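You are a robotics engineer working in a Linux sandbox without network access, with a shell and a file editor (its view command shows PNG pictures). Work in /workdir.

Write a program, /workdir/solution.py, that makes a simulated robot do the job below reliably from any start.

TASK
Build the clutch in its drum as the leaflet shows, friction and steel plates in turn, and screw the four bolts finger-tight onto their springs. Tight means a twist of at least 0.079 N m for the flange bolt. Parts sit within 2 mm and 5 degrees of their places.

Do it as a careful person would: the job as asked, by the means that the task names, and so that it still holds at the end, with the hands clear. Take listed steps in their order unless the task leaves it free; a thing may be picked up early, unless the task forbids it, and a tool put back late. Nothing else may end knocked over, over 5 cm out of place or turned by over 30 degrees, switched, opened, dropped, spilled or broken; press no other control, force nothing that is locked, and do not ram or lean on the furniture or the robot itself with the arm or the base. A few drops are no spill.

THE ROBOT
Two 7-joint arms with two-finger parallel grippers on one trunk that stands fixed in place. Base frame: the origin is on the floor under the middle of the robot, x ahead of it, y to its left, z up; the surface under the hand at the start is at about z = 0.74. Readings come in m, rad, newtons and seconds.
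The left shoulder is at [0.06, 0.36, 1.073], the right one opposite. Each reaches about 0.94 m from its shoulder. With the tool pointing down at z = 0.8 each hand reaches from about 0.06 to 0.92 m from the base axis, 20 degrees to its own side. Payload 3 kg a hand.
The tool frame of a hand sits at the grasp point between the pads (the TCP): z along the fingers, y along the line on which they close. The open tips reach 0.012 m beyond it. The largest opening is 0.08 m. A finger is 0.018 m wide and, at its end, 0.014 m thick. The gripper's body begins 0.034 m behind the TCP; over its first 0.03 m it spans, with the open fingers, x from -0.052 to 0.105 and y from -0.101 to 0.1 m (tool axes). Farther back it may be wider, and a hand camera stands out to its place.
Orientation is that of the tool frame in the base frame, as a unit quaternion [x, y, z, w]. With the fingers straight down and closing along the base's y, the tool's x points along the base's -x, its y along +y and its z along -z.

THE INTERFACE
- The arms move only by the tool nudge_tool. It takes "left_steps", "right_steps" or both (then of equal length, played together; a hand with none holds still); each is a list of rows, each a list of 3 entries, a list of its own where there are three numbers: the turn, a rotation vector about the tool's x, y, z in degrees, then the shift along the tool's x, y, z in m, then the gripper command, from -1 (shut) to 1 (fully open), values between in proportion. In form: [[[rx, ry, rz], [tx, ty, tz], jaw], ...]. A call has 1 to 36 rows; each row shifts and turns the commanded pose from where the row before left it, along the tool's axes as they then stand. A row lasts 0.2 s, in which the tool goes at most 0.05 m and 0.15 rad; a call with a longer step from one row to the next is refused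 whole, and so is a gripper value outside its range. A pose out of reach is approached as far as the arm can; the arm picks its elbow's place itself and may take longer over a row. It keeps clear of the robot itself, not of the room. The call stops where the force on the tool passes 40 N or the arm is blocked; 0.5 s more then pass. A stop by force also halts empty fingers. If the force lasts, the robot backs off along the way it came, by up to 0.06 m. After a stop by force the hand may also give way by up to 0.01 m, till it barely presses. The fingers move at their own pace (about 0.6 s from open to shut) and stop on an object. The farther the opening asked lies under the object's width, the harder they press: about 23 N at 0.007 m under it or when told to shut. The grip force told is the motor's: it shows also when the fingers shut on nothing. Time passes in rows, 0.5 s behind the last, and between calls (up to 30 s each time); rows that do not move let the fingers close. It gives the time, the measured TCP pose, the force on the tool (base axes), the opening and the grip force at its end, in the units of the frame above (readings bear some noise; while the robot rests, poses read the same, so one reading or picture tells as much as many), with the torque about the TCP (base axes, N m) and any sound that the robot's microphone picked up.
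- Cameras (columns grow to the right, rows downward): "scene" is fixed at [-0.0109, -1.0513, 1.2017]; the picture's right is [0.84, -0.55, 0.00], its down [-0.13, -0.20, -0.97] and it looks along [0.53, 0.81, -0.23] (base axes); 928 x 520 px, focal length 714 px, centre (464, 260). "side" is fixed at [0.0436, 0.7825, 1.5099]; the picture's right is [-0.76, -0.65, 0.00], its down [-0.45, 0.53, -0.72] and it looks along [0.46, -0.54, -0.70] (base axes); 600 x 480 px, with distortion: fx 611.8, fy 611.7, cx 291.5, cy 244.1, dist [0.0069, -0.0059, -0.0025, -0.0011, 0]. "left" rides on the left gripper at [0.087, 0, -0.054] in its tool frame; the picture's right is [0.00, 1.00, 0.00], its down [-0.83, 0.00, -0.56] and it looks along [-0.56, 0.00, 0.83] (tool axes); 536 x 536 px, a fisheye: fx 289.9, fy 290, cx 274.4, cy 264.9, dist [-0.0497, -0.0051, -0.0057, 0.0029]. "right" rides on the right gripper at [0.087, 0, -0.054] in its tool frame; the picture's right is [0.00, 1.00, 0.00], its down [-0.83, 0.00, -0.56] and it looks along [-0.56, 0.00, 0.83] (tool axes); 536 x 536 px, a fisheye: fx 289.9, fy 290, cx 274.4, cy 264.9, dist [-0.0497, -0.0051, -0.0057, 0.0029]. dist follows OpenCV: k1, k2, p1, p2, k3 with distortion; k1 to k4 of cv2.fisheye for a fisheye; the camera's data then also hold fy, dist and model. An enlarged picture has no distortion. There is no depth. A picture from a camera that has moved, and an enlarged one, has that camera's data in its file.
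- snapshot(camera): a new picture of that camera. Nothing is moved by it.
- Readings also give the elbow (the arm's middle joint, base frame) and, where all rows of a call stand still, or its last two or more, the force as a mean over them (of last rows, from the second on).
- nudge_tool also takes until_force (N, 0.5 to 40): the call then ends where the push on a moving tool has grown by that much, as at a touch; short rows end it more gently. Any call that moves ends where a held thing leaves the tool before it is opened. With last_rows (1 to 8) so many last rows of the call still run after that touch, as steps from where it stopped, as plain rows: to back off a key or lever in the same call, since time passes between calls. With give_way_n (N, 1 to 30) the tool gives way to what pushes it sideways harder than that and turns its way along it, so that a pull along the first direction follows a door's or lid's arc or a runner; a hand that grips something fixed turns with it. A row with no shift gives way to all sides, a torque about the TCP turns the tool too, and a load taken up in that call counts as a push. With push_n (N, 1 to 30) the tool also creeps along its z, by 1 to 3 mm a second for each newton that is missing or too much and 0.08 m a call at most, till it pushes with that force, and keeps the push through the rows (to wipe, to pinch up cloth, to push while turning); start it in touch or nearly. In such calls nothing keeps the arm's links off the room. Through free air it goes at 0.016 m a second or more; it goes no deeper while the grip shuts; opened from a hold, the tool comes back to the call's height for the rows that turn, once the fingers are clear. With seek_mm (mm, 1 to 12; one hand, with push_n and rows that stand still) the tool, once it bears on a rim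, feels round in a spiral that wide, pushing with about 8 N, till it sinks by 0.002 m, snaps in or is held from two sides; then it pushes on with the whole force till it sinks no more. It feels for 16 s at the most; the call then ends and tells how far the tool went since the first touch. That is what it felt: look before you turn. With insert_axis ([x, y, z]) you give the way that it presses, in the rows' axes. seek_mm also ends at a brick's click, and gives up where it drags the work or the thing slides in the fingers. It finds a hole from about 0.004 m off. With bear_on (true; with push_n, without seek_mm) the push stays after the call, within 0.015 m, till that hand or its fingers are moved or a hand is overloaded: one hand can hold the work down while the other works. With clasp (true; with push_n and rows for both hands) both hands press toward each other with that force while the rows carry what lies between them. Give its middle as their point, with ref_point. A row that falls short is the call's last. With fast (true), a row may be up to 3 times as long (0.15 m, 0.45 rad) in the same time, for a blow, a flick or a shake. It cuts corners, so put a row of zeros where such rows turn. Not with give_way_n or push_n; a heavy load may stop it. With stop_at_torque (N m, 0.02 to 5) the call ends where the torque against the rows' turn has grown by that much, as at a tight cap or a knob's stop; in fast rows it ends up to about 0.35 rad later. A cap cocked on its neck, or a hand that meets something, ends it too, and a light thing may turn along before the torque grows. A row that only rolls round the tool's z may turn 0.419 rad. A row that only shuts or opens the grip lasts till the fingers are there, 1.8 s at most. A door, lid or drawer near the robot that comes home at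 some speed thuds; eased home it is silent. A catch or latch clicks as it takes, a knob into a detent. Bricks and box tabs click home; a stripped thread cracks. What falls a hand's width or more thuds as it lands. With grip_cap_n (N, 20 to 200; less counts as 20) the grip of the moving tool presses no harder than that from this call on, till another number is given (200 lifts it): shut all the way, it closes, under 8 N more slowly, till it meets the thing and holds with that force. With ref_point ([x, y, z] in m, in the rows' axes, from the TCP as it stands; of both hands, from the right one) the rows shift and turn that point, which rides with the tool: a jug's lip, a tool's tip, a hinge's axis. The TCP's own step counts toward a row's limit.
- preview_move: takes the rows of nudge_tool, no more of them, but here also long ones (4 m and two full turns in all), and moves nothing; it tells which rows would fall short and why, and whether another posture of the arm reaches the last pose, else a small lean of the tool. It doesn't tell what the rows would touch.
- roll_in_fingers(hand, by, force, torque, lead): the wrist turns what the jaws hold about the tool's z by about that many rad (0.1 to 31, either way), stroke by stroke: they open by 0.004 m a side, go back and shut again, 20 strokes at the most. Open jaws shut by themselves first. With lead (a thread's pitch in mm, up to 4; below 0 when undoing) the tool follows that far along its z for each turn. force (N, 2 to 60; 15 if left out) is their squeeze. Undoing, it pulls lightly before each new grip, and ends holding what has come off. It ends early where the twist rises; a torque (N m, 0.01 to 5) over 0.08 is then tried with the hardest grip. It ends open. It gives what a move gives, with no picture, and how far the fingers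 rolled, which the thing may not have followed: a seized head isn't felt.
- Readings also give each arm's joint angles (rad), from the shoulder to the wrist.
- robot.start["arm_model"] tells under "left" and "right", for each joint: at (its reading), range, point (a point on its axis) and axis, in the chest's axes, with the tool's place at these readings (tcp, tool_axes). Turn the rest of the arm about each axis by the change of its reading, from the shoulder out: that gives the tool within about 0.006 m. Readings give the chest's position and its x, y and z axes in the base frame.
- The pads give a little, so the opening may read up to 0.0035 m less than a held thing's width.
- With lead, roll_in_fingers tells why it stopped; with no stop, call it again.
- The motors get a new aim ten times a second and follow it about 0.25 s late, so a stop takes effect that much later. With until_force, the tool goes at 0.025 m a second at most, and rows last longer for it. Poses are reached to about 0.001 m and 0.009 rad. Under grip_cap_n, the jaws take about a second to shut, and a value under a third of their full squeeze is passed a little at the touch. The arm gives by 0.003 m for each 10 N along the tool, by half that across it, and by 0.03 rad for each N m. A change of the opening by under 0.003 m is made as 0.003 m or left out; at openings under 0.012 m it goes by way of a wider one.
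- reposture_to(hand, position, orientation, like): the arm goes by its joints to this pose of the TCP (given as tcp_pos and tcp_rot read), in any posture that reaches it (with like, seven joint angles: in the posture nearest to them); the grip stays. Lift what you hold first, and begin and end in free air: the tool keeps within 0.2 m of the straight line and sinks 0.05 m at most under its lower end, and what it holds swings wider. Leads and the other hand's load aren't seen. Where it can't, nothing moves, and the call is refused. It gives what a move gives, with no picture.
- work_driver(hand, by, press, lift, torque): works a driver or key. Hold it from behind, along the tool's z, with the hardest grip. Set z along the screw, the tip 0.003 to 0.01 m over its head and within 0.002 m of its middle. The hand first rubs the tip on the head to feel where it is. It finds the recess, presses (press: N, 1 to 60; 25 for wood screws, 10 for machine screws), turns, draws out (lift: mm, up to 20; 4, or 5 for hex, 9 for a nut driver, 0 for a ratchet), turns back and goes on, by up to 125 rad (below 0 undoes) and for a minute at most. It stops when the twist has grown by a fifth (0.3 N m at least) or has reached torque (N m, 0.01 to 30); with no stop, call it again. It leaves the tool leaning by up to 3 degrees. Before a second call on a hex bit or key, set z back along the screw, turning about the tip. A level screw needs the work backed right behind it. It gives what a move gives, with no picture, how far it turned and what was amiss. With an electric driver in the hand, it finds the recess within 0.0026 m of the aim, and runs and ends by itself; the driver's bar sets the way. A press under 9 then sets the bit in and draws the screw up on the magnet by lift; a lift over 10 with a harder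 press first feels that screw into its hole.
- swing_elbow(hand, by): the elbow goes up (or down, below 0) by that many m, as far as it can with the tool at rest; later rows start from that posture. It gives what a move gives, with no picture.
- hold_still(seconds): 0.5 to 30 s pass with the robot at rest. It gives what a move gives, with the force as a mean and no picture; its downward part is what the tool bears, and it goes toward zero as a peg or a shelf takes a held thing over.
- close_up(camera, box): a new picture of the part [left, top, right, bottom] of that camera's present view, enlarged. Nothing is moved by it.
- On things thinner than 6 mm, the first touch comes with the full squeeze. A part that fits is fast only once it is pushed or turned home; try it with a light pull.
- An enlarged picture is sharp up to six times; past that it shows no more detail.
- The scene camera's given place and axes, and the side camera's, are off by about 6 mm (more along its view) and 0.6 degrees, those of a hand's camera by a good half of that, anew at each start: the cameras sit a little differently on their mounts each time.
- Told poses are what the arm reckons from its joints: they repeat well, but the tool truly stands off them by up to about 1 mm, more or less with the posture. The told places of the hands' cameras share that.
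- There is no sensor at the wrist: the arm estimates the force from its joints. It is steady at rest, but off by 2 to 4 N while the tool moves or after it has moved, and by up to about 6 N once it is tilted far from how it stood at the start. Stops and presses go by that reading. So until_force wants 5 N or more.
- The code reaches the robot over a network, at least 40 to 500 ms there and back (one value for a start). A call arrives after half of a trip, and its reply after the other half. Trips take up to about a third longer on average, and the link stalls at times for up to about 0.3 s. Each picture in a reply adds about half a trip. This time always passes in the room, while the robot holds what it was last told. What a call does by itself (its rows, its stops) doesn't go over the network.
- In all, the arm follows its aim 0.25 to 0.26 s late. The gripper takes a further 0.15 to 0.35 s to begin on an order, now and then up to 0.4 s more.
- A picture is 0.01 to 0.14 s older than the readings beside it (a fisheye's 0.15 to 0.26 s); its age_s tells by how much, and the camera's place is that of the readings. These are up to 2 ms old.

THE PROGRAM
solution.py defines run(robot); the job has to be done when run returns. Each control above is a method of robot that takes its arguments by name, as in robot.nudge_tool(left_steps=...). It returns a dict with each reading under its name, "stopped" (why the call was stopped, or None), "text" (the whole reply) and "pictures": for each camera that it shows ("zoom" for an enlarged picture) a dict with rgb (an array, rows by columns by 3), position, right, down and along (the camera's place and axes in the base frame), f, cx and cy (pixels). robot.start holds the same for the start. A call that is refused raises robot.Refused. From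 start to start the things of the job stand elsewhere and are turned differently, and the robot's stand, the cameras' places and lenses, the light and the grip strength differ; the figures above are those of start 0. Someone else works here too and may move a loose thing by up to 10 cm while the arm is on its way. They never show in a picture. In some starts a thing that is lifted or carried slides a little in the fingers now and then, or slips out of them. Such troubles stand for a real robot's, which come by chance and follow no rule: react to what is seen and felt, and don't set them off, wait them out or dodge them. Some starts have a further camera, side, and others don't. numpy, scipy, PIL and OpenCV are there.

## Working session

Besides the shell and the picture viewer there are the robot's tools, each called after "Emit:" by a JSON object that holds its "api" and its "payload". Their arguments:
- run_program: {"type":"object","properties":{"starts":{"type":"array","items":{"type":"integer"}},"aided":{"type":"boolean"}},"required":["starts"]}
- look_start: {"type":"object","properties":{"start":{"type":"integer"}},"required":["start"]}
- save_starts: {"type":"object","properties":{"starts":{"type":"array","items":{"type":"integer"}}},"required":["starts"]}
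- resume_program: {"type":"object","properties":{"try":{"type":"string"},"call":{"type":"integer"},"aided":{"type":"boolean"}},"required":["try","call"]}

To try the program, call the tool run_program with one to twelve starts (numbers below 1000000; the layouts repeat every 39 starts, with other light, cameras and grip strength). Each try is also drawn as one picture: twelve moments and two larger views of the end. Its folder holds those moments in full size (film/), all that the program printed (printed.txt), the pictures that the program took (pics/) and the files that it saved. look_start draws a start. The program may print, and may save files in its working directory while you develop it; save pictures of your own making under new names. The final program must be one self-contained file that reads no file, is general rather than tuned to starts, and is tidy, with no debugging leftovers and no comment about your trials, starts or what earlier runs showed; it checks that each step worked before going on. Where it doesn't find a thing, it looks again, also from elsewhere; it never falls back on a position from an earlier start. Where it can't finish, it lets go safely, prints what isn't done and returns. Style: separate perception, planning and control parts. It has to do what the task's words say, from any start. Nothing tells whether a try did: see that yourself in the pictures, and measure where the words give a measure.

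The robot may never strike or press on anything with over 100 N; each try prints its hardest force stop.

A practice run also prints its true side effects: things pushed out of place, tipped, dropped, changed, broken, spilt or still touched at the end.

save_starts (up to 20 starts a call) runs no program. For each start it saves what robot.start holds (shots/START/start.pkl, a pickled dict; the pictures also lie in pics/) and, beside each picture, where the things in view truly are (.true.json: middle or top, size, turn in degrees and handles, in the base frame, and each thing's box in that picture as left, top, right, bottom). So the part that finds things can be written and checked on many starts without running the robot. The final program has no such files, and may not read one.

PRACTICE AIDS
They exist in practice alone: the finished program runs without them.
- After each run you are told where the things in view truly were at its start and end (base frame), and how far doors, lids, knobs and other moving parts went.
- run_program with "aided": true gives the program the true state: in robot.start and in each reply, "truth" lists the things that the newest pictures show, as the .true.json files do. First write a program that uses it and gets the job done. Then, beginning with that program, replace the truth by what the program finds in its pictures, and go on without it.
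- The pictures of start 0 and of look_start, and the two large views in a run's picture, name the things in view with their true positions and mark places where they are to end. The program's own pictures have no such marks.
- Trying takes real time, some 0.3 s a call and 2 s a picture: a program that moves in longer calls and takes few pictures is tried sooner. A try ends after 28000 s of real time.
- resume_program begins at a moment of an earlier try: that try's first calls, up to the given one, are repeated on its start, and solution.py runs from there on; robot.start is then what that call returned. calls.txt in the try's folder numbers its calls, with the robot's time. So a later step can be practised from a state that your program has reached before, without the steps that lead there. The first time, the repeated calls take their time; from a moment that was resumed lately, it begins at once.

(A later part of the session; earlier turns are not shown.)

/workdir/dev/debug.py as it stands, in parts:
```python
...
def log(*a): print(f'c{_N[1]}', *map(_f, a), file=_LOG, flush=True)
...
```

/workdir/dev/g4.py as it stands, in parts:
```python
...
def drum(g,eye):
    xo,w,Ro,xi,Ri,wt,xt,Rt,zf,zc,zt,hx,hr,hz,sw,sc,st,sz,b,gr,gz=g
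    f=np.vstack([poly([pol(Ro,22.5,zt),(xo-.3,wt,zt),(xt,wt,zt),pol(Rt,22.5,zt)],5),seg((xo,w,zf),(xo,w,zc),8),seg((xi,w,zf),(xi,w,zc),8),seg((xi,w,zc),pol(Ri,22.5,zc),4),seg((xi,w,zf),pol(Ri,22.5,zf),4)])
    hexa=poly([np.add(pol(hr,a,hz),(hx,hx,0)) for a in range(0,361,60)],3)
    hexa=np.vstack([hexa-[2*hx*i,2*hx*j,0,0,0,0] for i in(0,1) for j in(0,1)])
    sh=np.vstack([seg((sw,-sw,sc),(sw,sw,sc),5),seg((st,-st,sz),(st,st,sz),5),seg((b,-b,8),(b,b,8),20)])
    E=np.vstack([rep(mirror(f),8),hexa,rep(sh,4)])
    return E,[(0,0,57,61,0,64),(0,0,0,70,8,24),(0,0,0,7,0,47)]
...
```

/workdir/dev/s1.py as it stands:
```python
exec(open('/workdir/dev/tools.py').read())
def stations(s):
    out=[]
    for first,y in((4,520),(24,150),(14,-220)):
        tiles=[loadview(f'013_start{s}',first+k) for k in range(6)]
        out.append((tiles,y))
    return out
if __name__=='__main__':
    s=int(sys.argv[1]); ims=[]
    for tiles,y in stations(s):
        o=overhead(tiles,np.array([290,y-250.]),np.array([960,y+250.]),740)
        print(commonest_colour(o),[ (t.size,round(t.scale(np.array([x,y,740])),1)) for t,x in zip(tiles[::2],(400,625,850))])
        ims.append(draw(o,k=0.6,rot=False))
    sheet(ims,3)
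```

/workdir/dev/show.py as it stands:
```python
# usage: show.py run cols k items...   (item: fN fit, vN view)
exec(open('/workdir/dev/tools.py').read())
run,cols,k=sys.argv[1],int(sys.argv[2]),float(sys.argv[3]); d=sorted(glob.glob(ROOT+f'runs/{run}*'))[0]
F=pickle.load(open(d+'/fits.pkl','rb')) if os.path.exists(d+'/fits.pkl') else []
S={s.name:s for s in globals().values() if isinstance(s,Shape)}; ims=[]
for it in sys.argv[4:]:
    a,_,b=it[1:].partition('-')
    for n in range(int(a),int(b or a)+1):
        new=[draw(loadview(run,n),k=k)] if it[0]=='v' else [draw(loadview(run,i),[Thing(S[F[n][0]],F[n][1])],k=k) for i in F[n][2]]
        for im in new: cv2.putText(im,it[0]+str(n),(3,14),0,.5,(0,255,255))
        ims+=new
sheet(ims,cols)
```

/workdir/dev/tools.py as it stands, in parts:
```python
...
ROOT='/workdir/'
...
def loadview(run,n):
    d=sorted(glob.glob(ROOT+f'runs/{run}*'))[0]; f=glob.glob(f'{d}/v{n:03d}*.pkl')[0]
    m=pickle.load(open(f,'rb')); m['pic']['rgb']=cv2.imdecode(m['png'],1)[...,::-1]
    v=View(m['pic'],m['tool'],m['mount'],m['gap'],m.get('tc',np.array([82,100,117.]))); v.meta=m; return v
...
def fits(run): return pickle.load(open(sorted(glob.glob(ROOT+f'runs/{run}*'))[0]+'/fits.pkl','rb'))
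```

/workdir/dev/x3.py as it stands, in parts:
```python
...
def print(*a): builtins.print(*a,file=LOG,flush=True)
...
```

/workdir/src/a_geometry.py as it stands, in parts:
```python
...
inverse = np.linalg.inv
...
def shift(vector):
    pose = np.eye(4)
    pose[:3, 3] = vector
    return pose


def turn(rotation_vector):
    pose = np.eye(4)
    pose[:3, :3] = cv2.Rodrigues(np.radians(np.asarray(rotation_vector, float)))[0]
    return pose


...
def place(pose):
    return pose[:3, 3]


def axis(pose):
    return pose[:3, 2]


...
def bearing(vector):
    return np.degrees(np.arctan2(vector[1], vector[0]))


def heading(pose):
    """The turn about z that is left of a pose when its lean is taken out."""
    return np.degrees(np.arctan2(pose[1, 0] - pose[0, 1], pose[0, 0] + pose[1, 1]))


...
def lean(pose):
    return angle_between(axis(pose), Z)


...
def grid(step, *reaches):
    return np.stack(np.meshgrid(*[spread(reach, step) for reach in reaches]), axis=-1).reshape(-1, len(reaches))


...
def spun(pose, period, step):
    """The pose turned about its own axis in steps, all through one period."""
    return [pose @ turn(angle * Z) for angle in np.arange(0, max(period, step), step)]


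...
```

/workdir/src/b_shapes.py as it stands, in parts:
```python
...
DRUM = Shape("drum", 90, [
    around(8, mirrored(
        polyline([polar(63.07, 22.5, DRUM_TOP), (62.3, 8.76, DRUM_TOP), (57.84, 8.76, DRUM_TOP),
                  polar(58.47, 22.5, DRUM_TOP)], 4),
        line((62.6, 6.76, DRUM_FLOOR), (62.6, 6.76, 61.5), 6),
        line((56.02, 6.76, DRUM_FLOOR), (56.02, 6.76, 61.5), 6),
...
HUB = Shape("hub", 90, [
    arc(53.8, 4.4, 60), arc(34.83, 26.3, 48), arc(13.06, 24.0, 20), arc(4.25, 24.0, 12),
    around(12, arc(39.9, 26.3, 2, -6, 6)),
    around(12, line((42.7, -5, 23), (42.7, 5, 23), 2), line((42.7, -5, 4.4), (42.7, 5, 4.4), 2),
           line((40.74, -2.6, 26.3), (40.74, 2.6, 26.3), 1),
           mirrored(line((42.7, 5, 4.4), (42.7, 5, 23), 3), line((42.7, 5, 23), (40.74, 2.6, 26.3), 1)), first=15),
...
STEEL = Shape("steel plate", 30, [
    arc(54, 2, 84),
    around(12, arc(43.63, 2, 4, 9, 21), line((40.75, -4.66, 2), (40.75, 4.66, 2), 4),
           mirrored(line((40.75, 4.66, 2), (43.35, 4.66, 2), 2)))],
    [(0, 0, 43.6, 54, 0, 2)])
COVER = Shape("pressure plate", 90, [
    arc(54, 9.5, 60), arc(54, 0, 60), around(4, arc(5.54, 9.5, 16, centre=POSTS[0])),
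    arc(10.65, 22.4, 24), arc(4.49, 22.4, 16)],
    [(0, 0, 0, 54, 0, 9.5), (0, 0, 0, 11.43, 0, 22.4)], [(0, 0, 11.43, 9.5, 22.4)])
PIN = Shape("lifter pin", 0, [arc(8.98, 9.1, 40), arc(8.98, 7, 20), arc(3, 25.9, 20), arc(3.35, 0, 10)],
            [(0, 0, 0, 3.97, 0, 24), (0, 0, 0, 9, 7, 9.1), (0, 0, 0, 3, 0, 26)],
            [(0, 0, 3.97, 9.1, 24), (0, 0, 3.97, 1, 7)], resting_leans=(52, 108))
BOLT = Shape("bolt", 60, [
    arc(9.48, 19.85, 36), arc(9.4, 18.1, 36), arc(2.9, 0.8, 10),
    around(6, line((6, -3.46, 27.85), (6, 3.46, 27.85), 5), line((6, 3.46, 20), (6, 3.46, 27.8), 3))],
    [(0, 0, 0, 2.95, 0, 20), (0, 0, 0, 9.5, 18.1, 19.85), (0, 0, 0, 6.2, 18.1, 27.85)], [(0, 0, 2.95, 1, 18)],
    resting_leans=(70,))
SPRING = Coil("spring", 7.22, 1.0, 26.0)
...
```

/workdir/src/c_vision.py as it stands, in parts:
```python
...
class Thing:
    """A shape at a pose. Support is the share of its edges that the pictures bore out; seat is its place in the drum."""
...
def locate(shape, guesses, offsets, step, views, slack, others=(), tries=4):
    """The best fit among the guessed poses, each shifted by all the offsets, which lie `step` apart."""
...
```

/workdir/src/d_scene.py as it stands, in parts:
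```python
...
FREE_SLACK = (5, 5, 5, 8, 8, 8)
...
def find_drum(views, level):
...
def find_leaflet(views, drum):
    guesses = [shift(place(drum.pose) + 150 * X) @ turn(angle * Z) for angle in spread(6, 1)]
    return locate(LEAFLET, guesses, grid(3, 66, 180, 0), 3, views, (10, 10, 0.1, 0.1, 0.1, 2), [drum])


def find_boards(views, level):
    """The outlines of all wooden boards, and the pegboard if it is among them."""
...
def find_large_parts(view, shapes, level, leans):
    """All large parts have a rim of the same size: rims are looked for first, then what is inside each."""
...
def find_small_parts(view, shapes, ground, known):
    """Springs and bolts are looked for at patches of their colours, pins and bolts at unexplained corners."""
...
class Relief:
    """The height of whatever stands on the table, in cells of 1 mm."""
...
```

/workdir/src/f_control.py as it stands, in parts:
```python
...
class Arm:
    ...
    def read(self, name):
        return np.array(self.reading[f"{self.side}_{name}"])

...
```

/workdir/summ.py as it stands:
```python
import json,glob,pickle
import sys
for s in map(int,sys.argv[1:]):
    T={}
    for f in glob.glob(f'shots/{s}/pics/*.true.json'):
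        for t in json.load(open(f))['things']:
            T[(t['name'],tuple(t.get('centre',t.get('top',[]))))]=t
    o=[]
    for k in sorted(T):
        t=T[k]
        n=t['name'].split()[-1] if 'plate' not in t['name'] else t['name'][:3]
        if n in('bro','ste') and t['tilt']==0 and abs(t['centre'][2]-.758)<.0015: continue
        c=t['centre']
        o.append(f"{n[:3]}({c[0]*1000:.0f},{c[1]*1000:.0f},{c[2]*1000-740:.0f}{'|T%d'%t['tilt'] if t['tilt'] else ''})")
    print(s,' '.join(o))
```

View /tmp/a.png

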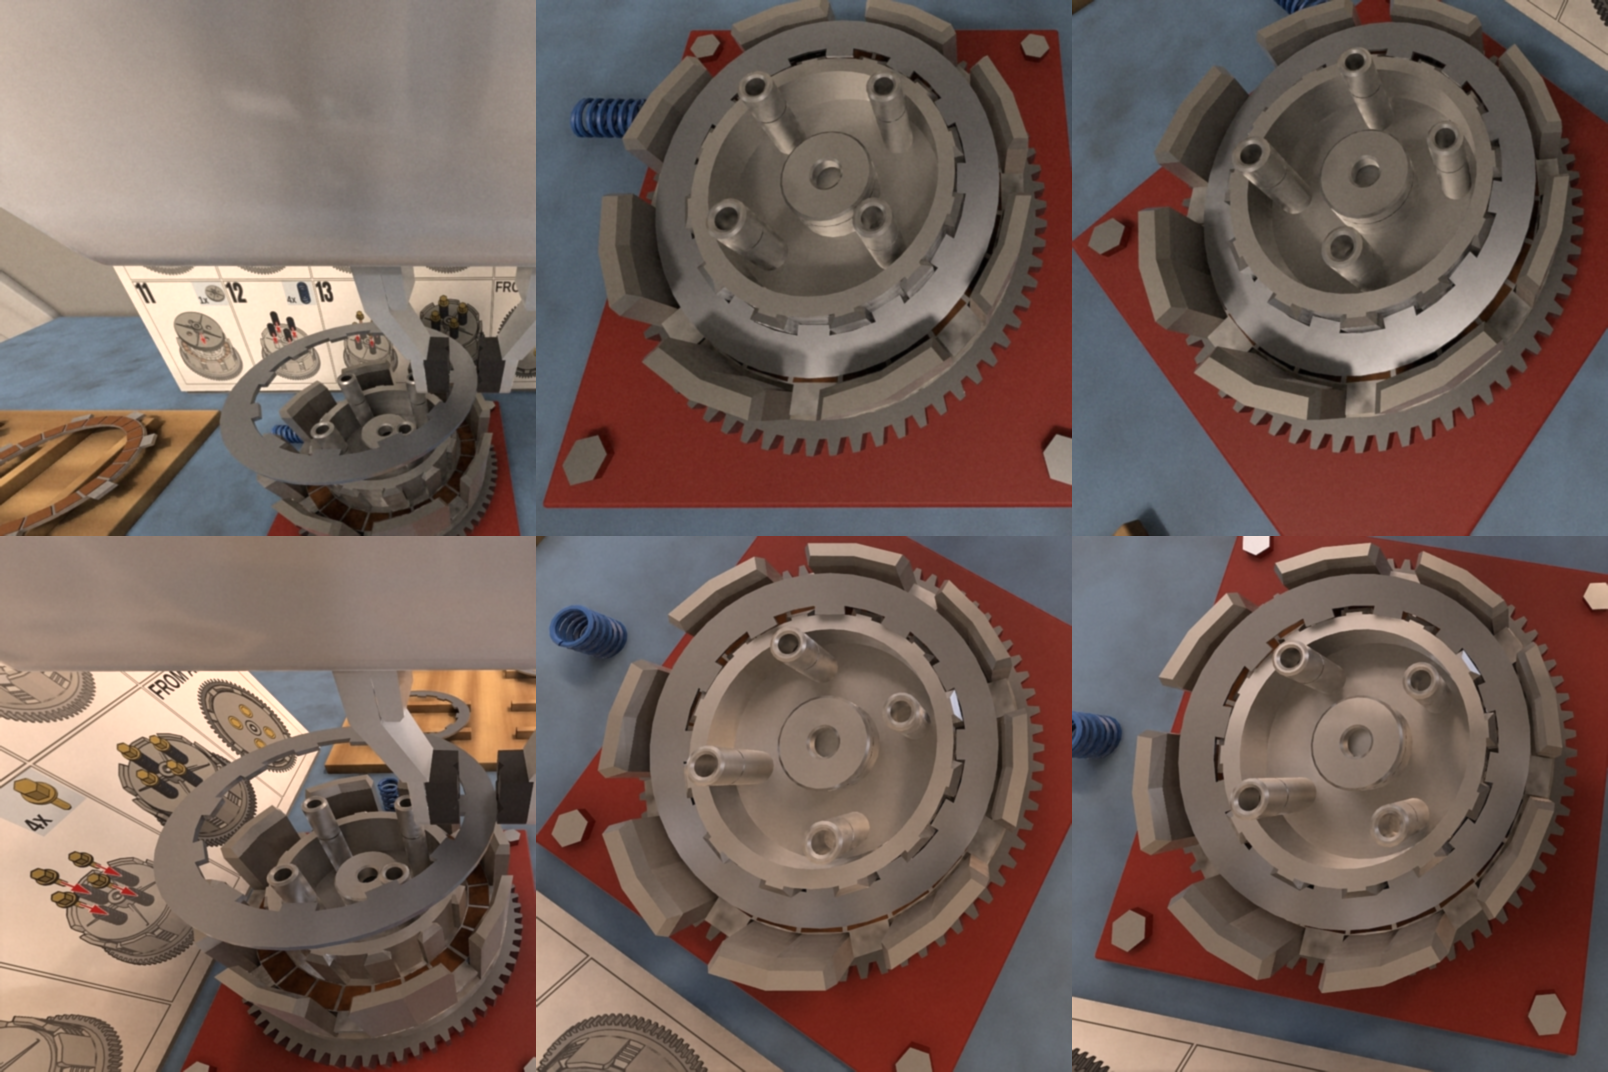

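```bash
cd /workdir && cat > /tmp/h.py <<'EOF'
exec(open('/workdir/dev/tools.py').read())
import re
for s in (9,10,11,15,20,3,4,31):
    r=f'018_start{s}/'; F=fits(r); L=open(ROOT+'runs/'+r+'log.txt').read().split('PART 2 ')[1].split('seated')[0]
    fl=re.findall(r'fit (\d+) (\w+)',L); n=int(fl[-1][0]); miss=re.findall(r'miss \((.*?)\)',L)[-1]
    V=[loadview(r,i) for i in F[n][2]]; drum=Thing(DRUM,F[n-1][1]); hubp=[f for f in F if f[0]=='hub' and f[1][2,3]>770 and len(f[2])==2][-1][1]; hub=Thing(HUB,hubp)
    g=[shift(place(drum.pose)+52*Z)@w@turn(12*Y)@inverse(w) for w in spun(np.eye(4),360,20)]
    f=locate(STEEL,g,grid(1,2,2,3),1,V,FREE_SLACK,[drum,hub])
    vh=loadview(r,F[n-2][2][0]); vd=loadview(r,F[n-1][2][0]); ring=Thing(STEEL,F[n-2][1])
    h2=locate(HUB,[hubp],grid(1,1,1,0),1,[vd],(1,1,.01,.001,.001,1),[drum,ring])
    d2=locate(DRUM,[drum.pose],grid(1,1,1,0),1,V,(1,1,1,.001,.001,1),[hub]); h3=locate(HUB,[hubp],grid(1,1,1,0),1,V,(1,1,1,.001,.001,1),[drum,f])
    print(s,'grip',round(bearing(place(vh.tool)-place(ring.pose))),'high',round(bearing(-axis(f.pose))),'lean',round(lean(f.pose)),round(f.support,2),'miss',miss,'hub-drum',(place(h3.pose)-place(d2.pose)),round(heading(h3.pose)-heading(d2.pose),1),'ring-hub',place(f.pose)-place(h3.pose))
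EOF
python /tmp/h.py; grep -h -o "cpu [0-9.]*" runs/018_start31/log.txt | tail -1; python - <<'EOF'
import resource
exec(open('/workdir/dev/tools.py').read())
m=lambda s:print(s,resource.getrusage(0).ru_maxrss//1024)
m('load'); V=[loadview('018_start3/',n) for n in (10,21,28)]; m('views'); print(V[0].size)
d=find_drum(V,740); m('drum'); l=find_leaflet(V,d); m('leaf'); b=find_boards(V,740); m('boards'); find_large_parts(V[1],[STEEL,COVER],740,()); m('large'); r=Relief(740,b[0],[d,l]); m('relief')
find_small_parts(V[2],[PIN,BOLT,SPRING],r,[d,l]); m('small')
EOF
```

```text
cpu 238.72
load 119Traceback (most recent call last):
  File "/tmp/h.py", line 4, in <module>
    r=f'018_start{s}/'; F=fits(r); L=open(ROOT+'runs/'+r+'log.txt').read().split('PART 2 ')[1].split('seated')[0]
                          ~~~~^^^
  File "<string>", line 25, in fits
NotADirectoryError: [Errno 20] Not a directory: '/workdir/runs/018_start9/calls.txt/fits.pkl'
Traceback (most recent call last):
  File "<stdin>", line 4, in <module>
  File "<string>", line 10, in loadview
IndexError: list index out of range
```

```bash
cd /workdir && sed -i "s#runs/{run}\*#runs/{run}#g" dev/tools.py dev/show.py && python /tmp/h.py; cat > dev/mem.py <<'EOF'
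import resource
exec(open('/workdir/dev/tools.py').read())
m=lambda s:print(s,resource.getrusage(0).ru_maxrss//1024,round(time.process_time(),1),end='; ')
m('load'); V=[loadview('018_start3',n) for n in (10,21,28)]; m('views'); print(V[0].size)
d=find_drum(V,740); m('drum'); l=find_leaflet(V,d); m('leaf'); b=find_boards(V,740); m('boards'); find_large_parts(V[1],[STEEL,COVER],740,()); m('large'); r=Relief(740,b[0],[d,l]); m('relief')
find_small_parts(V[2],[PIN,BOLT,SPRING],r,[d,l]); m('small')
EOF
python dev/mem.py
```

```text
9 grip -90 high -10 lean 11 0.82 miss -0.4 0.3 0.6 hub-drum [ 0.29  0.16 33.16] 0.3 ring-hub [ 0.06  0.14 18.53]
10 grip -90 high 49 lean 11 0.83 miss -0.5 -0.5 -0.2 hub-drum [-0.37  0.3  33.06] 0.3 ring-hub [ 0.06  0.15 18.14]
11 grip -89 high 150 lean 12 0.77 miss 0.9 -0.6 0.5 hub-drum [-0.22 -0.1  33.12] -89.8 ring-hub [ 0.38 -0.08 18.11]
15 grip 179 high -58 lean 13 0.8 miss -0.2 -0.3 0.3 hub-drum [ 0.13 -0.34 33.21] 0.0 ring-hub [-0.07  0.2  18.04]
20 grip -180 high -142 lean 13 0.77 miss 0.7 0.4 0.1 hub-drum [-0.47  0.42 33.  ] -90.2 ring-hub [ 0.55 -0.15 18.88]
3 grip -90 high -41 lean 11 0.4 miss -0.2 0.3 -0.1 hub-drum [ 0.31 -0.13 33.01] -90.1 ring-hub [-0.25  0.09 16.22]
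4 grip -90 high 1 lean 11 0.44 miss 0.4 0.7 0.2 hub-drum [ 0.31  0.16 32.93] -89.9 ring-hub [-0.33 -0.05 16.83]
31 grip -90 high 42 lean 11 0.4 miss 0.1 0.7 -0.3 hub-drum [-0.15 -0.01 33.05] -90.0 ring-hub [ 0.06  0.05 17.87]
load 120 0.9; views 175 1.0; [ 867 1173]
drum 272 1.8; leaf 307 3.1; boards 307 3.2; large 307 4.1; relief 307 4.3; small 390 6.5; 
```

```bash
cd /workdir && cat > dev/lg.sh <<'EOF'
#!/bin/bash
# usage: lg.sh run from_regex [to_regex]
awk -v a="$2" -v b="${3:-ZZZZ}" '$0~a{p=1} p&&$0~b{exit} p' /workdir/runs/$1/log.txt | sed -E "s/ j \(.*//; s/ +/ /g; s/\{'stopped': .stopped in row//; s/; the commanded.*//" | cut -c1-${W:-150} | awk '{k=$1 $2 $4 $5; if($2=="fit" && k==pk){prev=$0} else {if(NR>1)print prev; prev=$0}; pk=k} END{print prev}'
EOF
chmod +x dev/lg.sh; dev/lg.sh 018_start3 "PART 9" | grep -v -E "drum|seated True|held gap"
```

```text
c290 PART 9 pressure plate t 807.00 cpu 128.86
c294 fit 145 pressu [97] (830.8 -330.5 746.4 23.1 6.8) s 0.85 err(-0.2 -0.4 -0.5) T7
c294 pick right cost 2.30 grasp 0.70 (832.7 -333.0 774.3 22.7 7.6) -> (399.5 -100.0 768.0 0.0 7.0)
c296 fit 146 pressu [98] (831.1 -330.0 746.4 23.1 6.8) s 0.81 err(0.1 0.1 -0.5) T7
c299 feel r miss (0.2 -0.0 0.1) F (-1.5 -0.1 0.1)
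c303 fit 147 pressu [99] (401.7 -98.6 756.1 -2.7 0.4) s 0.79 err(0.6 -0.6 0.3) T1
c303 slid (0.5 0.0 3.6 0.5 -0.2 2.7)
c308 feel r miss (0.1 -0.2 0.9) F (-1.3 -0.8 0.9)
c313 fit 148 pressu [100] (400.0 -100.3 740.2 -0.5 0.1) s 0.83 err(-0.0 -0.3 0.4) T0
c313 pick left cost 1.75 grasp 0.00 (399.9 -100.3 767.2 -0.5 0.1) -> (797.2 150.2 821.6 0.1 0.0)
c315 fit 149 pressu [101] (400.1 -100.1 740.2 -0.5 0.1) s 0.79 err(0.1 -0.1 0.4) T0
c318 feel l miss (-0.3 0.1 -0.1) F (1.4 -1.1 0.7)
c321 ! nudge_tool  5 (left hand): the held thing left the tool
c321 SETBACK the left arm did not arrive: stopped in row 5 (left hand): the held thing left the tool
c330 fit 150 pressu [102, 103] (795.9 150.3 795.9 0.4 0.8) s 0.28 
c330 seated False
c363 fit 197 spring [127, 128] (676.3 176.6 747.6 -4.1 91.0) s 0.60 err(0.3 -0.3 -0.6) T90
c363 SURVEY level 740.03 rails 7 pre(400,-93,L0,0.79) spr(632,64,L1,0.84) bol(836,227,L1,0.74) spr(739,223,L1,0.74) bol(776,78,L1,0.73) spr(524,52,L1,
c363 PART 9 pressure plate t 974.90 cpu 149.75
c365 fit 198 pressu [129] (401.0 -92.3 740.5 -0.6 0.1) s 0.80 err(0.0 -0.3 0.7) T0
c365 pick left cost 1.75 grasp 0.00 (401.0 -92.3 767.5 -0.6 0.1) -> (797.2 150.2 821.6 0.1 0.0)
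c367 fit 199 pressu [130] (400.8 -92.2 740.4 -0.5 0.1) s 0.77 err(-0.2 -0.2 0.6) T0
c369 feel l miss (0.1 -0.0 -0.6) F (-0.1 -0.6 0.9)
c373 fit 200 pressu [131] (797.7 149.9 828.2 0.1 0.2) s 0.60 err(-0.2 -0.1 0.4) T0
c373 slid (-0.2 0.0 0.2 -0.1 0.1 0.1)
c379 feel l miss (0.7 0.7 1.1) F (1.4 -0.8 1.2)
c386 fit 202 pressu [133, 134] (796.9 150.2 795.1 -0.0 0.1) s 0.72 err(-0.1 0.2 0.3) T0
c386 PART 10 spring t 1032.70 cpu 153.47
c391 fit 205 spring [135, 136] (702.1 174.6 747.5 175.7 89.8) s 0.65 err(0.1 -0.4 -0.4) T90
c391 pick left cost 11.82 grasp 5.50 (672.1 176.8 756.4 175.7 47.8) -> (769.3 169.2 834.3 0.1 42.0)
c393 fit 206 spring [137] (702.1 174.8 747.4 175.8 89.9) s 0.48 err(0.1 -0.2 -0.5) T90
c394 feel l miss (0.3 0.2 0.2) F (0.8 2.2 2.5)
c399 fit 207 spring [138] (777.4 168.8 830.6 157.4 0.5) s 0.82 
c399 slid (0.6 -0.2 0.0 0.4 0.1 -0.4)
c402 feel l miss (-0.3 -0.1 1.0) F (1.3 1.9 2.8)
c409 fit 209 spring [140, 141] (778.1 169.2 804.3 0.1 1.0) s 0.80 err(-0.1 0.3 -0.7) T0
c409 PART 11 spring t 1115.40 cpu 174.97
c413 fit 210 spring [142, 143] (523.4 51.4 740.2 -0.0 0.6) s 0.72 err(-0.4 0.4 0.2) T0
c413 pick left cost 1.34 grasp 0.00 (523.7 51.4 767.4 -0.0 0.6) -> (816.3 169.3 831.4 0.1 0.0)
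c415 fit 211 spring [144] (523.4 51.4 740.2 -0.0 0.7) s 0.76 err(-0.5 0.4 0.2) T0
c419 feel l miss (0.0 -0.7 0.1) F (-0.5 -0.9 0.4)
c423 fit 212 spring [145] (816.3 170.2 831.5 1.7 0.5) s 0.83 
c423 slid (-0.4 -0.1 0.4 0.3 -0.6 -0.0)
c429 feel l miss (-1.2 0.1 1.0) F (-0.1 0.2 3.3)
c436 fit 214 spring [147, 148] (816.0 169.5 804.5 0.1 1.6) s 0.76 err(0.7 0.3 -0.5) T0
c436 PART 12 spring t 1178.60 cpu 181.36
c440 fit 215 spring [149, 150] (631.0 63.5 748.6 -0.0 0.3) s 0.83 err(0.0 0.4 -0.4) T0
c440 pick left cost 1.65 grasp 0.00 (631.0 63.4 775.8 -60.0 0.3) -> (778.2 131.0 831.4 -59.9 0.0)
c442 fit 216 spring [151] (631.0 63.5 748.6 -0.0 0.3) s 0.69 err(-0.0 0.4 -0.4) T0
c446 feel l miss (0.7 -0.6 0.3) F (-0.6 -0.3 -0.2)
c450 fit 217 spring [152] (777.4 132.0 831.7 173.3 0.3) s 0.83 
c450 slid (0.1 0.0 -0.5 0.0 -0.1 -0.0)
c456 feel l miss (-0.1 -0.6 1.1) F (-0.3 1.4 1.6)
c463 fit 219 spring [154, 155] (778.3 130.4 804.6 -59.9 0.7) s 0.81 err(0.1 0.4 -0.4) T0
c463 PART 13 spring t 1252.60 cpu 188.03
c467 fit 222 spring [156, 157] (739.8 223.1 748.4 -0.1 0.9) s 0.69 err(-0.0 -0.0 0.4) T0
c467 pick left cost 2.54 grasp 0.58 (739.7 223.1 776.6 -20.1 6.1) -> (816.0 131.5 832.4 -44.9 7.0)
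c469 fit 223 spring [158] (739.1 223.2 748.4 -0.1 0.9) s 0.69 err(-0.7 0.2 0.4) T0
c472 feel l miss (-0.2 -0.2 0.5) F (0.0 0.4 0.7)
c476 fit 224 spring [159] (816.7 129.7 831.1 22.8 1.3) s 0.81 
c476 slid (-1.1 -0.2 0.8 0.4 -1.0 -0.0)
c482 feel l miss (0.1 -0.6 0.9) F (0.5 0.8 2.7)
c489 fit 226 spring [161, 162] (816.7 130.9 804.6 -44.9 0.7) s 0.73 err(0.5 -0.1 -0.4) T0
c489 PART 14 bolt t 1314.40 cpu 195.92
c493 fit 227 bolt [163, 164] (527.3 146.7 739.5 6.0 0.9) s 0.77 err(0.2 -0.1 -0.6) T0
c493 pick left cost 0.62 grasp 0.00 (527.1 147.2 772.2 -24.0 0.9) -> (778.1 169.2 850.3 0.1 0.0)
c495 fit 228 bolt [165] (527.4 146.8 739.5 5.7 0.8) s 0.85 err(0.3 -0.1 -0.5) T0
c496 feel l miss (0.6 0.3 -0.0) F (-0.9 -0.1 0.8)
c500 fit 229 bolt [166] (778.4 168.1 840.1 29.5 0.5) s 0.81 err(0.5 0.1 -1.0) T1
c500 slid (-0.0 -0.1 0.0 0.4 0.3 -0.0)
c506 feel l miss (0.3 0.3 1.3) F (-0.7 0.0 3.2)
c515 fit 231 bolt [168, 169] (778.3 169.4 817.9 29.7 0.6) s 0.80 err(0.2 0.4 -0.2) T0
c515 PART 15 bolt t 1370.20 cpu 202.61
c519 fit 232 bolt [170, 171] (545.4 6.9 739.3 10.7 0.5) s 0.82 
c519 pick left cost 1.46 grasp 0.58 (544.7 7.2 773.0 -19.3 7.5) -> (815.8 131.1 851.3 0.1 7.0)
c521 fit 233 bolt [172] (545.6 6.9 739.4 10.9 0.5) s 0.86 
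c525 feel l miss (0.5 0.0 -0.3) F (-0.3 -0.2 2.2)
c529 fit 234 bolt [173] (816.9 130.5 838.1 29.8 0.7) s 0.86 
c529 slid (-0.2 -0.1 0.1 0.4 0.1 -0.0)
c535 feel l miss (0.1 -0.1 0.8) F (-1.5 0.4 3.3)
c542 feel l miss (-0.5 -0.2 -0.5) F (0.4 0.0 0.3)
c551 fit 236 bolt [175, 176] (816.1 130.9 817.7 30.2 0.2) s 0.81 
c551 PART 16 bolt t 1455.20 cpu 211.11
c555 fit 237 bolt [177, 178] (837.4 226.8 747.5 58.8 0.9) s 0.80 err(0.2 -0.1 -0.6) T0
c555 pick left cost 4.37 grasp 0.00 (837.0 227.1 780.2 -141.2 0.9) -> (778.2 131.0 850.3 0.1 0.0)
c557 fit 238 bolt [179] (837.4 227.0 747.5 58.6 0.8) s 0.79 err(0.2 0.1 -0.5) T0
c559 feel l miss (-0.2 0.1 0.1) F (-0.2 0.4 1.5)
c564 fit 239 bolt [180] (776.7 131.5 841.3 25.7 2.9) s 0.74 err(-2.0 0.5 1.2) T1
c564 slid (1.0 0.2 -2.2 -0.1 -2.7 -0.0)
c570 ! nudge_tool  6 (left hand): the force on the tool changed by as much as was asked
c570 feel l miss (-0.8 -0.3 4.7) F (-3.2 -0.9 1.5)
c570 seek from (779.9 130.7 851.8)
c571 ! nudge_tool  3 (left hand): it sank and bears again, or is held from two sides
c571 seek (779.2 130.6 852.0) (0.9 -0.1 1.9)
c573 fit 241 bolt [182] (777.4 130.4 832.2 30.1 0.5) s 0.83 err(0.3 0.5 0.1) T1
c573 slid (-1.1 -0.2 3.6 0.2 0.2 0.0)
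c579 feel l miss (0.3 0.6 0.7) F (0.0 -0.9 2.9)
c586 feel l miss (0.2 0.3 0.1) F (0.4 0.2 1.9)
c595 fit 243 bolt [184, 185] (778.2 131.6 818.0 28.8 0.7) s 0.76 err(0.1 0.5 -0.0) T0
c595 PART 17 bolt t 1563.60 cpu 219.67
c600 fit 246 bolt [186, 187] (783.1 78.6 748.9 47.1 0.1) s 0.56 
c600 pick left cost 9.30 grasp 4.42 (779.4 69.9 784.0 67.1 21.0) -> (808.0 174.0 852.7 -29.9 21.0)
c603 fit 247 bolt [188] (782.2 77.0 748.9 46.3 0.1) s 0.73 
c607 feel l miss (0.1 -0.2 0.4) F (-0.5 2.6 1.3)
c608 SETBACK the fingers did not close on the bolt
c644 fit 269 bolt [212, 213] (774.4 69.1 756.0 -14.1 111.8) s 0.70 
c644 SURVEY level 740.03 rails 7 bol(778,57,L112,0.70)
c644 PART 17 bolt t 1675.90 cpu 238.67
c648 fit 272 bolt [214, 215] (774.4 69.1 755.7 -14.1 111.7) s 0.69 
c648 SETBACK the bolt cannot be gripped
c685 fit 295 bolt [239, 240] (774.4 69.1 755.7 -13.6 111.8) s 0.78 
c685 SURVEY level 740.03 rails 7 bol(778,57,L112,0.78)
c685 PART 17 bolt t 1751.50 cpu 253.41
c689 fit 298 bolt [241, 242] (773.9 69.6 751.8 -14.2 106.7) s 0.53 
c689 SETBACK the bolt cannot be gripped
c694 DONE left 1 t 1786.60
```

```bash
cd /workdir && python dev/show.py 018_start3 4 0.72 f246 f247 f239 f295 f205; dev/lg.sh 018_start4 "PART 8" SURVEY; dev/lg.sh 018_start15 SURVEY | grep -E "pick|SETB"| tail -n 6;  dev/lg.sh 018_start31 "PART 10" | grep -E "pick|SETB|seek|slid"; dev/lg.sh 018_start31 "PART 10" | grep -B2 -A1 SETB; for s in 3 4 9 10 11 15 20 31 37 5; do grep -m1 SURVEY runs/018_start$s/log.txt | sed -E 's/(fri|ste|hub|pre)\([^)]*\) ?//g; s/SURVEY level//' | awk -v s=$s '{print s, $0}' ; done; dev/lg.sh 018_start11 cal "PART 0"
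```

```text
c252 PART 8 lifter pin t 685.20 cpu 126.26
c256 fit 144 lifter [85, 86] (811.3 -4.1 751.5 -84.5 107.5) s 0.70 err(0.2 -0.5 0.6) T108
c256 SETBACK the lifter pin cannot be gripped
c292 fit 214 lifter [110, 111] (783.8 703.1 754.9 -179.8 109.7) s 0.29 
c296 fit 217 lifter [112, 113] (811.6 -4.3 750.8 -84.2 107.4) s 0.68 err(0.6 -0.7 -0.0) T108
c248 SETBACK the steel plate does not sit in its place
c361 pick right cost 5.32 grasp 0.00 (597.5 -316.0 765.6 106.0 0.1) -> (596.3 -305.6 767.0 91.0 0.1)
c378 pick right cost 1.26 grasp 0.00 (596.9 -305.6 765.7 91.1 0.1) -> (596.3 -305.6 767.0 91.0 0.1)
c394 pick right cost 1.37 grasp 0.00 (691.5 -304.1 765.6 91.1 0.1) -> (691.1 -303.9 767.0 91.0 0.1)
c412 pick right cost 1.94 grasp 0.00 (691.5 -304.2 765.9 -88.9 0.1) -> (596.3 -305.6 767.0 91.0 0.1)
c429 SETBACK the steel plate cannot be brought to the drum
c352 pick left cost 10.79 grasp 6.08 (676.7 263.9 757.3 177.2 44.8) -> (769.3 218.6 835.3 0.3 49.0)
c362 slid (-0.9 -0.4 1.1 0.7 -4.1 -0.8)
c379 pick left cost 11.24 grasp 6.08 (776.0 324.2 757.6 89.3 42.9) -> (807.5 218.8 835.3 0.3 49.0)
c390 slid (-0.6 -0.2 0.5 0.3 -1.9 -0.4)
c407 pick left cost 1.30 grasp 0.00 (536.8 96.1 768.1 0.0 0.3) -> (778.7 180.4 832.7 -59.7 0.0)
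c416 slid (-0.5 -0.1 0.2 0.2 -0.2 0.0)
c433 pick left cost 1.70 grasp 0.00 (488.6 389.8 767.6 20.0 2.3) -> (816.8 180.6 832.7 -44.7 0.0)
c443 slid (-0.6 -0.1 -0.0 0.3 -2.6 0.0)
c460 pick left cost 0.57 grasp 0.00 (503.0 311.8 773.0 -22.4 0.9) -> (778.5 218.6 851.6 0.3 0.0)
c469 slid (-0.5 0.1 0.1 -0.4 -0.7 0.0)
c488 pick left cost 1.04 grasp 0.00 (522.0 -55.9 773.4 -12.1 0.2) -> (816.8 180.6 851.6 0.3 0.0)
c498 slid (-0.1 0.4 0.1 -0.8 -0.3 -0.0)
c517 pick left cost 6.07 grasp 0.58 (730.3 167.3 782.8 29.4 7.0) -> (778.1 180.4 852.6 0.3 7.0)
c524 slid (-1.0 -0.4 0.4 0.9 -2.2 -0.1)
c550 SETBACK the bolt is no longer where it was
c586 pick left cost 1.69 grasp 0.00 (832.9 315.8 772.9 39.6 0.6) -> (816.7 218.8 851.6 0.3 0.0)
c596 slid (-0.1 0.4 -0.2 -1.0 -0.2 -0.0)
c546 PART 17 bolt t 1468.10 cpu 227.45
c550 fit 224 bolt [156, 157] (733.5 161.8 764.0 74.5 140.7) s 0.25 
c550 SETBACK the bolt is no longer where it was
c582 SURVEY level 741.33 rails 7 bol(832,316,L1,0.72)
3 c61  740.03 rails 7 spr(631,62,L6,0.89) lif(784,32,L1,0.82) spr(523,51,L1,0.77) spr(739,222,L1,0.77) bol(782,80,L1,0.75) bol(836,227,L2,0.75) bol(544,7,L2,0.72) spr(689,176,L92,0.65) bol(527,147,L1,0.78)
4 c58  740.09 rails 7 spr(423,-92,L2,0.86) spr(798,-27,L1,0.84) spr(405,57,L1,0.77) bol(494,-60,L1,0.74) bol(680,-24,L1,0.74) spr(445,171,L1,0.74) bol(498,350,L1,0.71) bol(572,61,L1,0.65) lif(813,-17,L108,0.63)
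9 c59  740.22 rails 7 lif(497,-131,L0,0.86) spr(429,197,L3,0.82) bol(774,-33,L0,0.76) bol(499,-9,L1,0.73) bol(482,317,L1,0.73) spr(665,6,L0,0.71) spr(725,-36,L1,0.71) bol(484,155,L2,0.62) spr(788,205,L90,0.60)
10 c61  740.01 rails 7 spr(423,33,L1,0.86) spr(624,170,L2,0.83) spr(705,132,L1,0.77) spr(680,257,L1,0.77) bol(441,137,L2,0.75) bol(637,105,L0,0.73) lif(798,274,L0,0.72) bol(808,147,L1,0.66) bol(618,46,L39,0.81)
11 c102  739.46 rails 7 spr(832,126,L3,0.78) bol(711,91,L0,0.78) spr(742,303,L1,0.77) bol(715,197,L0,0.77) spr(506,129,L1,0.75) bol(543,403,L1,0.74) spr(803,305,L91,0.62) lif(696,118,L76,0.65) bol(670,49,L112,0.74)
15 c57  740.08 rails 7 spr(852,-37,L1,0.81) lif(587,52,L1,0.80) bol(773,3,L1,0.77) spr(546,59,L2,0.74) bol(527,-53,L1,0.73) spr(502,74,L1,0.72) bol(724,11,L0,0.71) bol(844,166,L1,0.68) spr(558,-49,L94,0.63)
20 c52  740.34 rails 7 spr(914,329,L2,0.85) spr(861,86,L1,0.84) lif(560,248,L1,0.82) spr(474,63,L2,0.80) bol(579,311,L1,0.80) bol(708,156,L2,0.79) bol(595,4,L1,0.75) spr(546,110,L2,0.72) bol(586,-134,L1,0.65)
31 c61  741.33 rails 7 lif(716,192,L1,0.85) bol(522,-54,L1,0.78) spr(537,98,L1,0.78) bol(731,168,L1,0.77) spr(487,392,L2,0.77) bol(725,167,L2,0.74) bol(502,313,L1,0.73) spr(776,307,L93,0.50) spr(695,263,L91,0.56)
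37 c57  739.98 rails 7 lif(729,86,L0,0.85) spr(518,75,L0,0.82) spr(605,109,L2,0.77) bol(496,-21,L1,0.77) bol(834,26,L0,0.74) spr(533,221,L0,0.74) bol(525,279,L1,0.71) bol(540,-186,L1,0.63) spr(789,45,L90,0.61)
5 c61  740.16 rails 7 lif(819,39,L1,0.84) spr(642,100,L4,0.83) spr(468,200,L3,0.82) bol(664,12,L1,0.77) bol(520,299,L2,0.72) bol(496,29,L2,0.71) bol(533,189,L1,0.66) spr(751,260,L92,0.55) spr(864,192,L1,0.69)
c7 cal left 0.87 (-5.0 -4.6 8.2 -0.3 0.1 0.1)
c22 cal right 0.91 (-1.3 2.9 2.0 -0.1 0.2 0.1)
c39 fit 0 drum [28] (795.8 199.7 739.7 -0.1 0.0) s 0.73 
c39 fit 1 leafle [10, 21, 28] (910.1 206.3 739.7 0.1 0.1) s 0.69 
c43 fit 2 drum [29] (796.2 199.8 739.8 -0.1 0.2) s 0.78 
c43 fit 3 drum [30] (795.9 200.0 740.0 -0.0 0.1) s 0.79 
c43 twist 0.18
c47 fit 4 drum [31, 32] (796.0 200.0 740.2 0.1 0.0) s 0.77 
c52 fit 47 steel [33] (634.9 -179.9 756.1 13.0 0.1) s 0.92 err(-1.1 0.1 -0.9) T0
c52 fit 48 steel [34] (634.8 -179.9 756.1 13.0 0.2) s 0.90 err(-1.2 0.1 -0.9) T0
c52 twist 0.10
c57 fit 126 spring [35, 36] (802.5 318.4 747.4 -88.3 90.7) s 0.61 err(-1.1 -0.6 -0.8) T90
c61 fit 129 bolt [37, 38] (715.6 196.6 748.0 19.5 0.5) s 0.73 err(-0.5 -0.2 -0.1) T0
c65 fit 132 bolt [39, 40] (666.3 46.1 759.2 -6.4 161.6) s 0.30 
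c69 fit 135 lifter [41, 42] (707.8 122.1 745.9 -161.2 76.0) s 0.65 err(-1.1 -0.1 -0.9) T77
c98 fit 136 drum [64, 65] (796.4 199.9 739.9 0.1 0.0) s 0.73 
c102 fit 161 bolt [66, 67] (672.0 61.8 755.1 -42.8 111.8) s 0.74 
c102 SURVEY level 739.46 rails 7 fri(648,434,L0,0.86) ste(635,-181,L0,0.86) fri(802,578,L0,0.86) fri(651,581,L0,0.85) fri(799,431,L0,0.83) ste(791,-45
```

View /tmp/a.png

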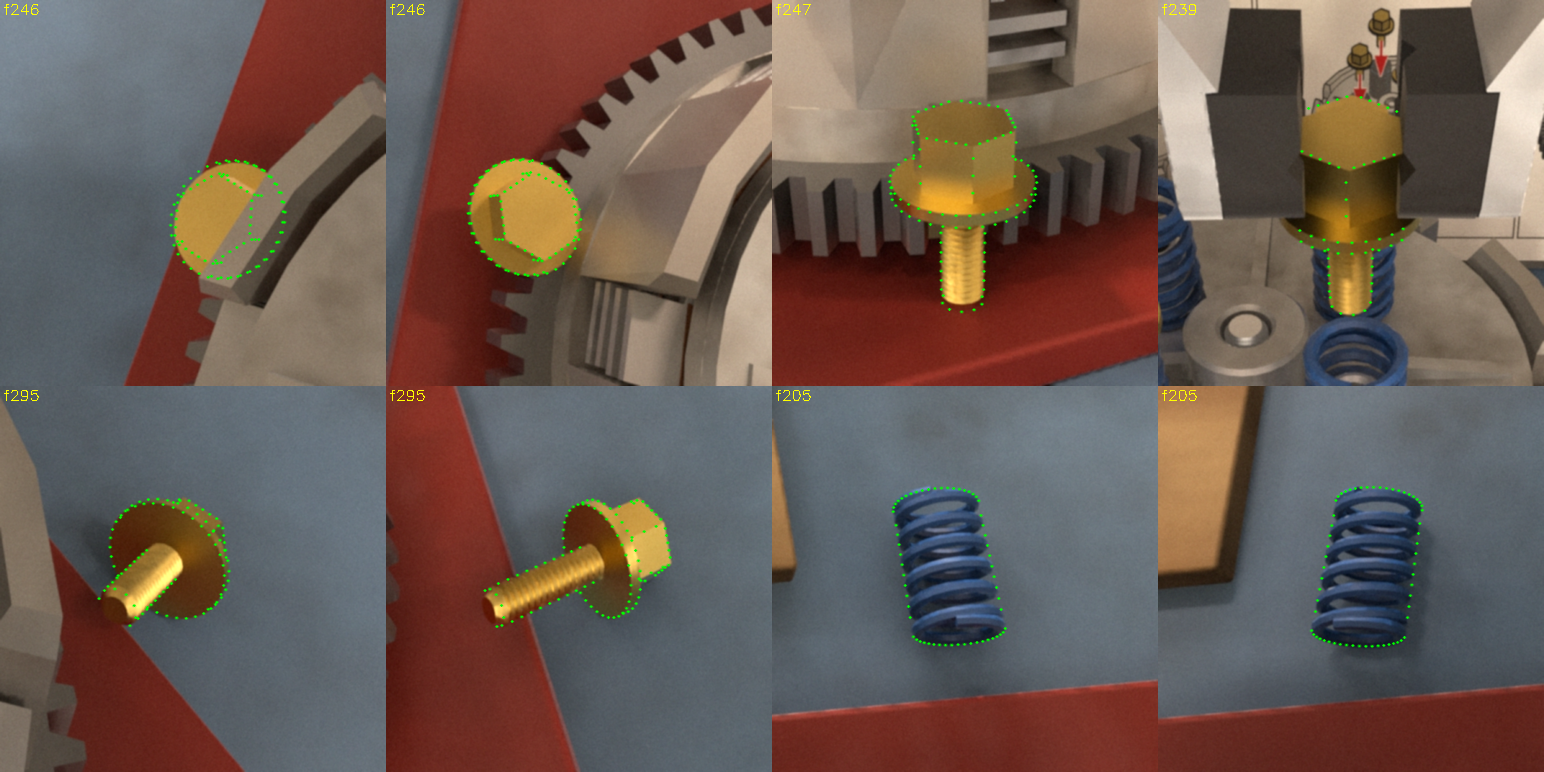

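```bash
cd /workdir && paste <(ls -ltr --time-style=+%T runs/018_start31/state*.pkl | awk '{print $6}') <(grep PART runs/018_start31/log.txt | sed -E 's/ [a-z ]+ t / /') | awk 'NR%2==1'; du -sh runs; df -h /workdir | tail -1; cat dev/s2.py; for s in $(seq 0 38); do python summ.py $s 2>/dev/null| tr ' ' '\n' | grep -E '^[0-9]+$|^(pin|bol|hub|bro|ste).*\|T' | tr '\n' ' '; done
```

```text
03:08:57	c61 PART 0 93.30 cpu 55.16
03:11:49	c109 PART 2 223.80 cpu 64.78
03:21:53	c158 PART 4 393.10 cpu 106.78
03:24:47	c206 PART 6 533.10 cpu 115.62
03:27:44	c254 PART 8 673.50 cpu 123.11
03:34:45	c348 PART 10 943.00 cpu 147.90
03:39:24	c403 PART 12 1123.70 cpu 179.66
03:42:40	c456 PART 14 1253.90 cpu 192.76
03:46:04	c513 PART 16 1391.50 cpu 213.96
03:50:00	c582 PART 17 1523.50 cpu 238.72
2.4G	runs
/dev/vda        252G  4.1G   78G   5% /
import sys; sys.path.insert(0,'/workdir/dev')
from s1 import *
def truth(s):
    T={}
    for f in glob.glob(f'/workdir/shots/{s%39}/pics/*.true.json'):
        for t in json.load(open(f))['things']: T[(t['name'],tuple(t['centre']))]=t
    return [(t['name'],np.array(t['centre'])*1000,t['tilt']) for t in T.values()]
def match(th,TR):
    c=[t for t in TR if th.shape.name in t[0]]; t=min(c,key=lambda t:length(t[1]-th.middle)); d=length(t[1]-th.middle)
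    return f"{th.shape.name[:3]} {th.support:.2f} "+(f"e{d:.0f}/{lean(th.pose)-t[2]:.0f}" if d<25 else f"?({th.middle[0]:.0f},{th.middle[1]:.0f})L{lean(th.pose):.0f}")
if __name__=='__main__':
  for s in map(int,sys.argv[1:]):
    t0=time.time(); O=[overhead(tiles,np.array([392,y-250.]),np.array([960,y+250.]),740,1.7) for tiles,y in stations(s)]
    for o in O: o.table_colour=table_colour_in(o)
    TR=truth(s); d=find_drum(O,740); lf=find_leaflet(O,d); B,pb=find_boards(O,740.3)
    print(s,'drum',round(d.support,2),'leaf',(place(lf.pose)-place(d.pose))[:2].round(),round(lf.support,2),'boards',len(B),len(pb),end=' ')
    def nms(L):
        o=[]
        for t in sorted(L,key=lambda t:-t.support):
            if all(length(t.middle-u.middle)>13 for u in o): o.append(t)
        return o
    big=nms([t for o in O for t in find_large_parts(o,(HUB,FRICTION,STEEL,COVER),740.3,())]); print(len(big),*[match(t,TR)+';' for t in big if t.support<.62])
    rails=[find_rails([min(O,key=lambda o:abs(o.camera[1,3]-t.pose[1,3]))],t.middle,740.3,[t]) for t in big if t.shape in(FRICTION,STEEL)]
    g=Relief(740.3,B,[d]+pb); sm=nms([t for o in O for t in find_small_parts(o,(PIN,BOLT,SPRING),g,[d,lf]+pb+big+rails)])
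    sure=[t for t in sm if t.support>.62 and lean(t.pose)<8]
    print('  ',[sum(t.shape is k for t in sure) for k in(PIN,BOLT,SPRING)],*[match(t,TR)+';' for t in sorted(sm,key=lambda t:(t.shape.name,-t.support)) if t not in sure],round(time.time()-t0))
0 1 2 3 4 pin(812,-16,7|T108) 5 6 7 8 9 10 bol(619,46,12|T39) 11 pin(697,118,10|T77) 12 13 bol(623,55,12|T39) 14 15 16 17 18 19 20 21 22 23 24 25 26 bol(530,-5,7|T68) 27 28 29 30 31 32 33 34 35 36 37 38 
```

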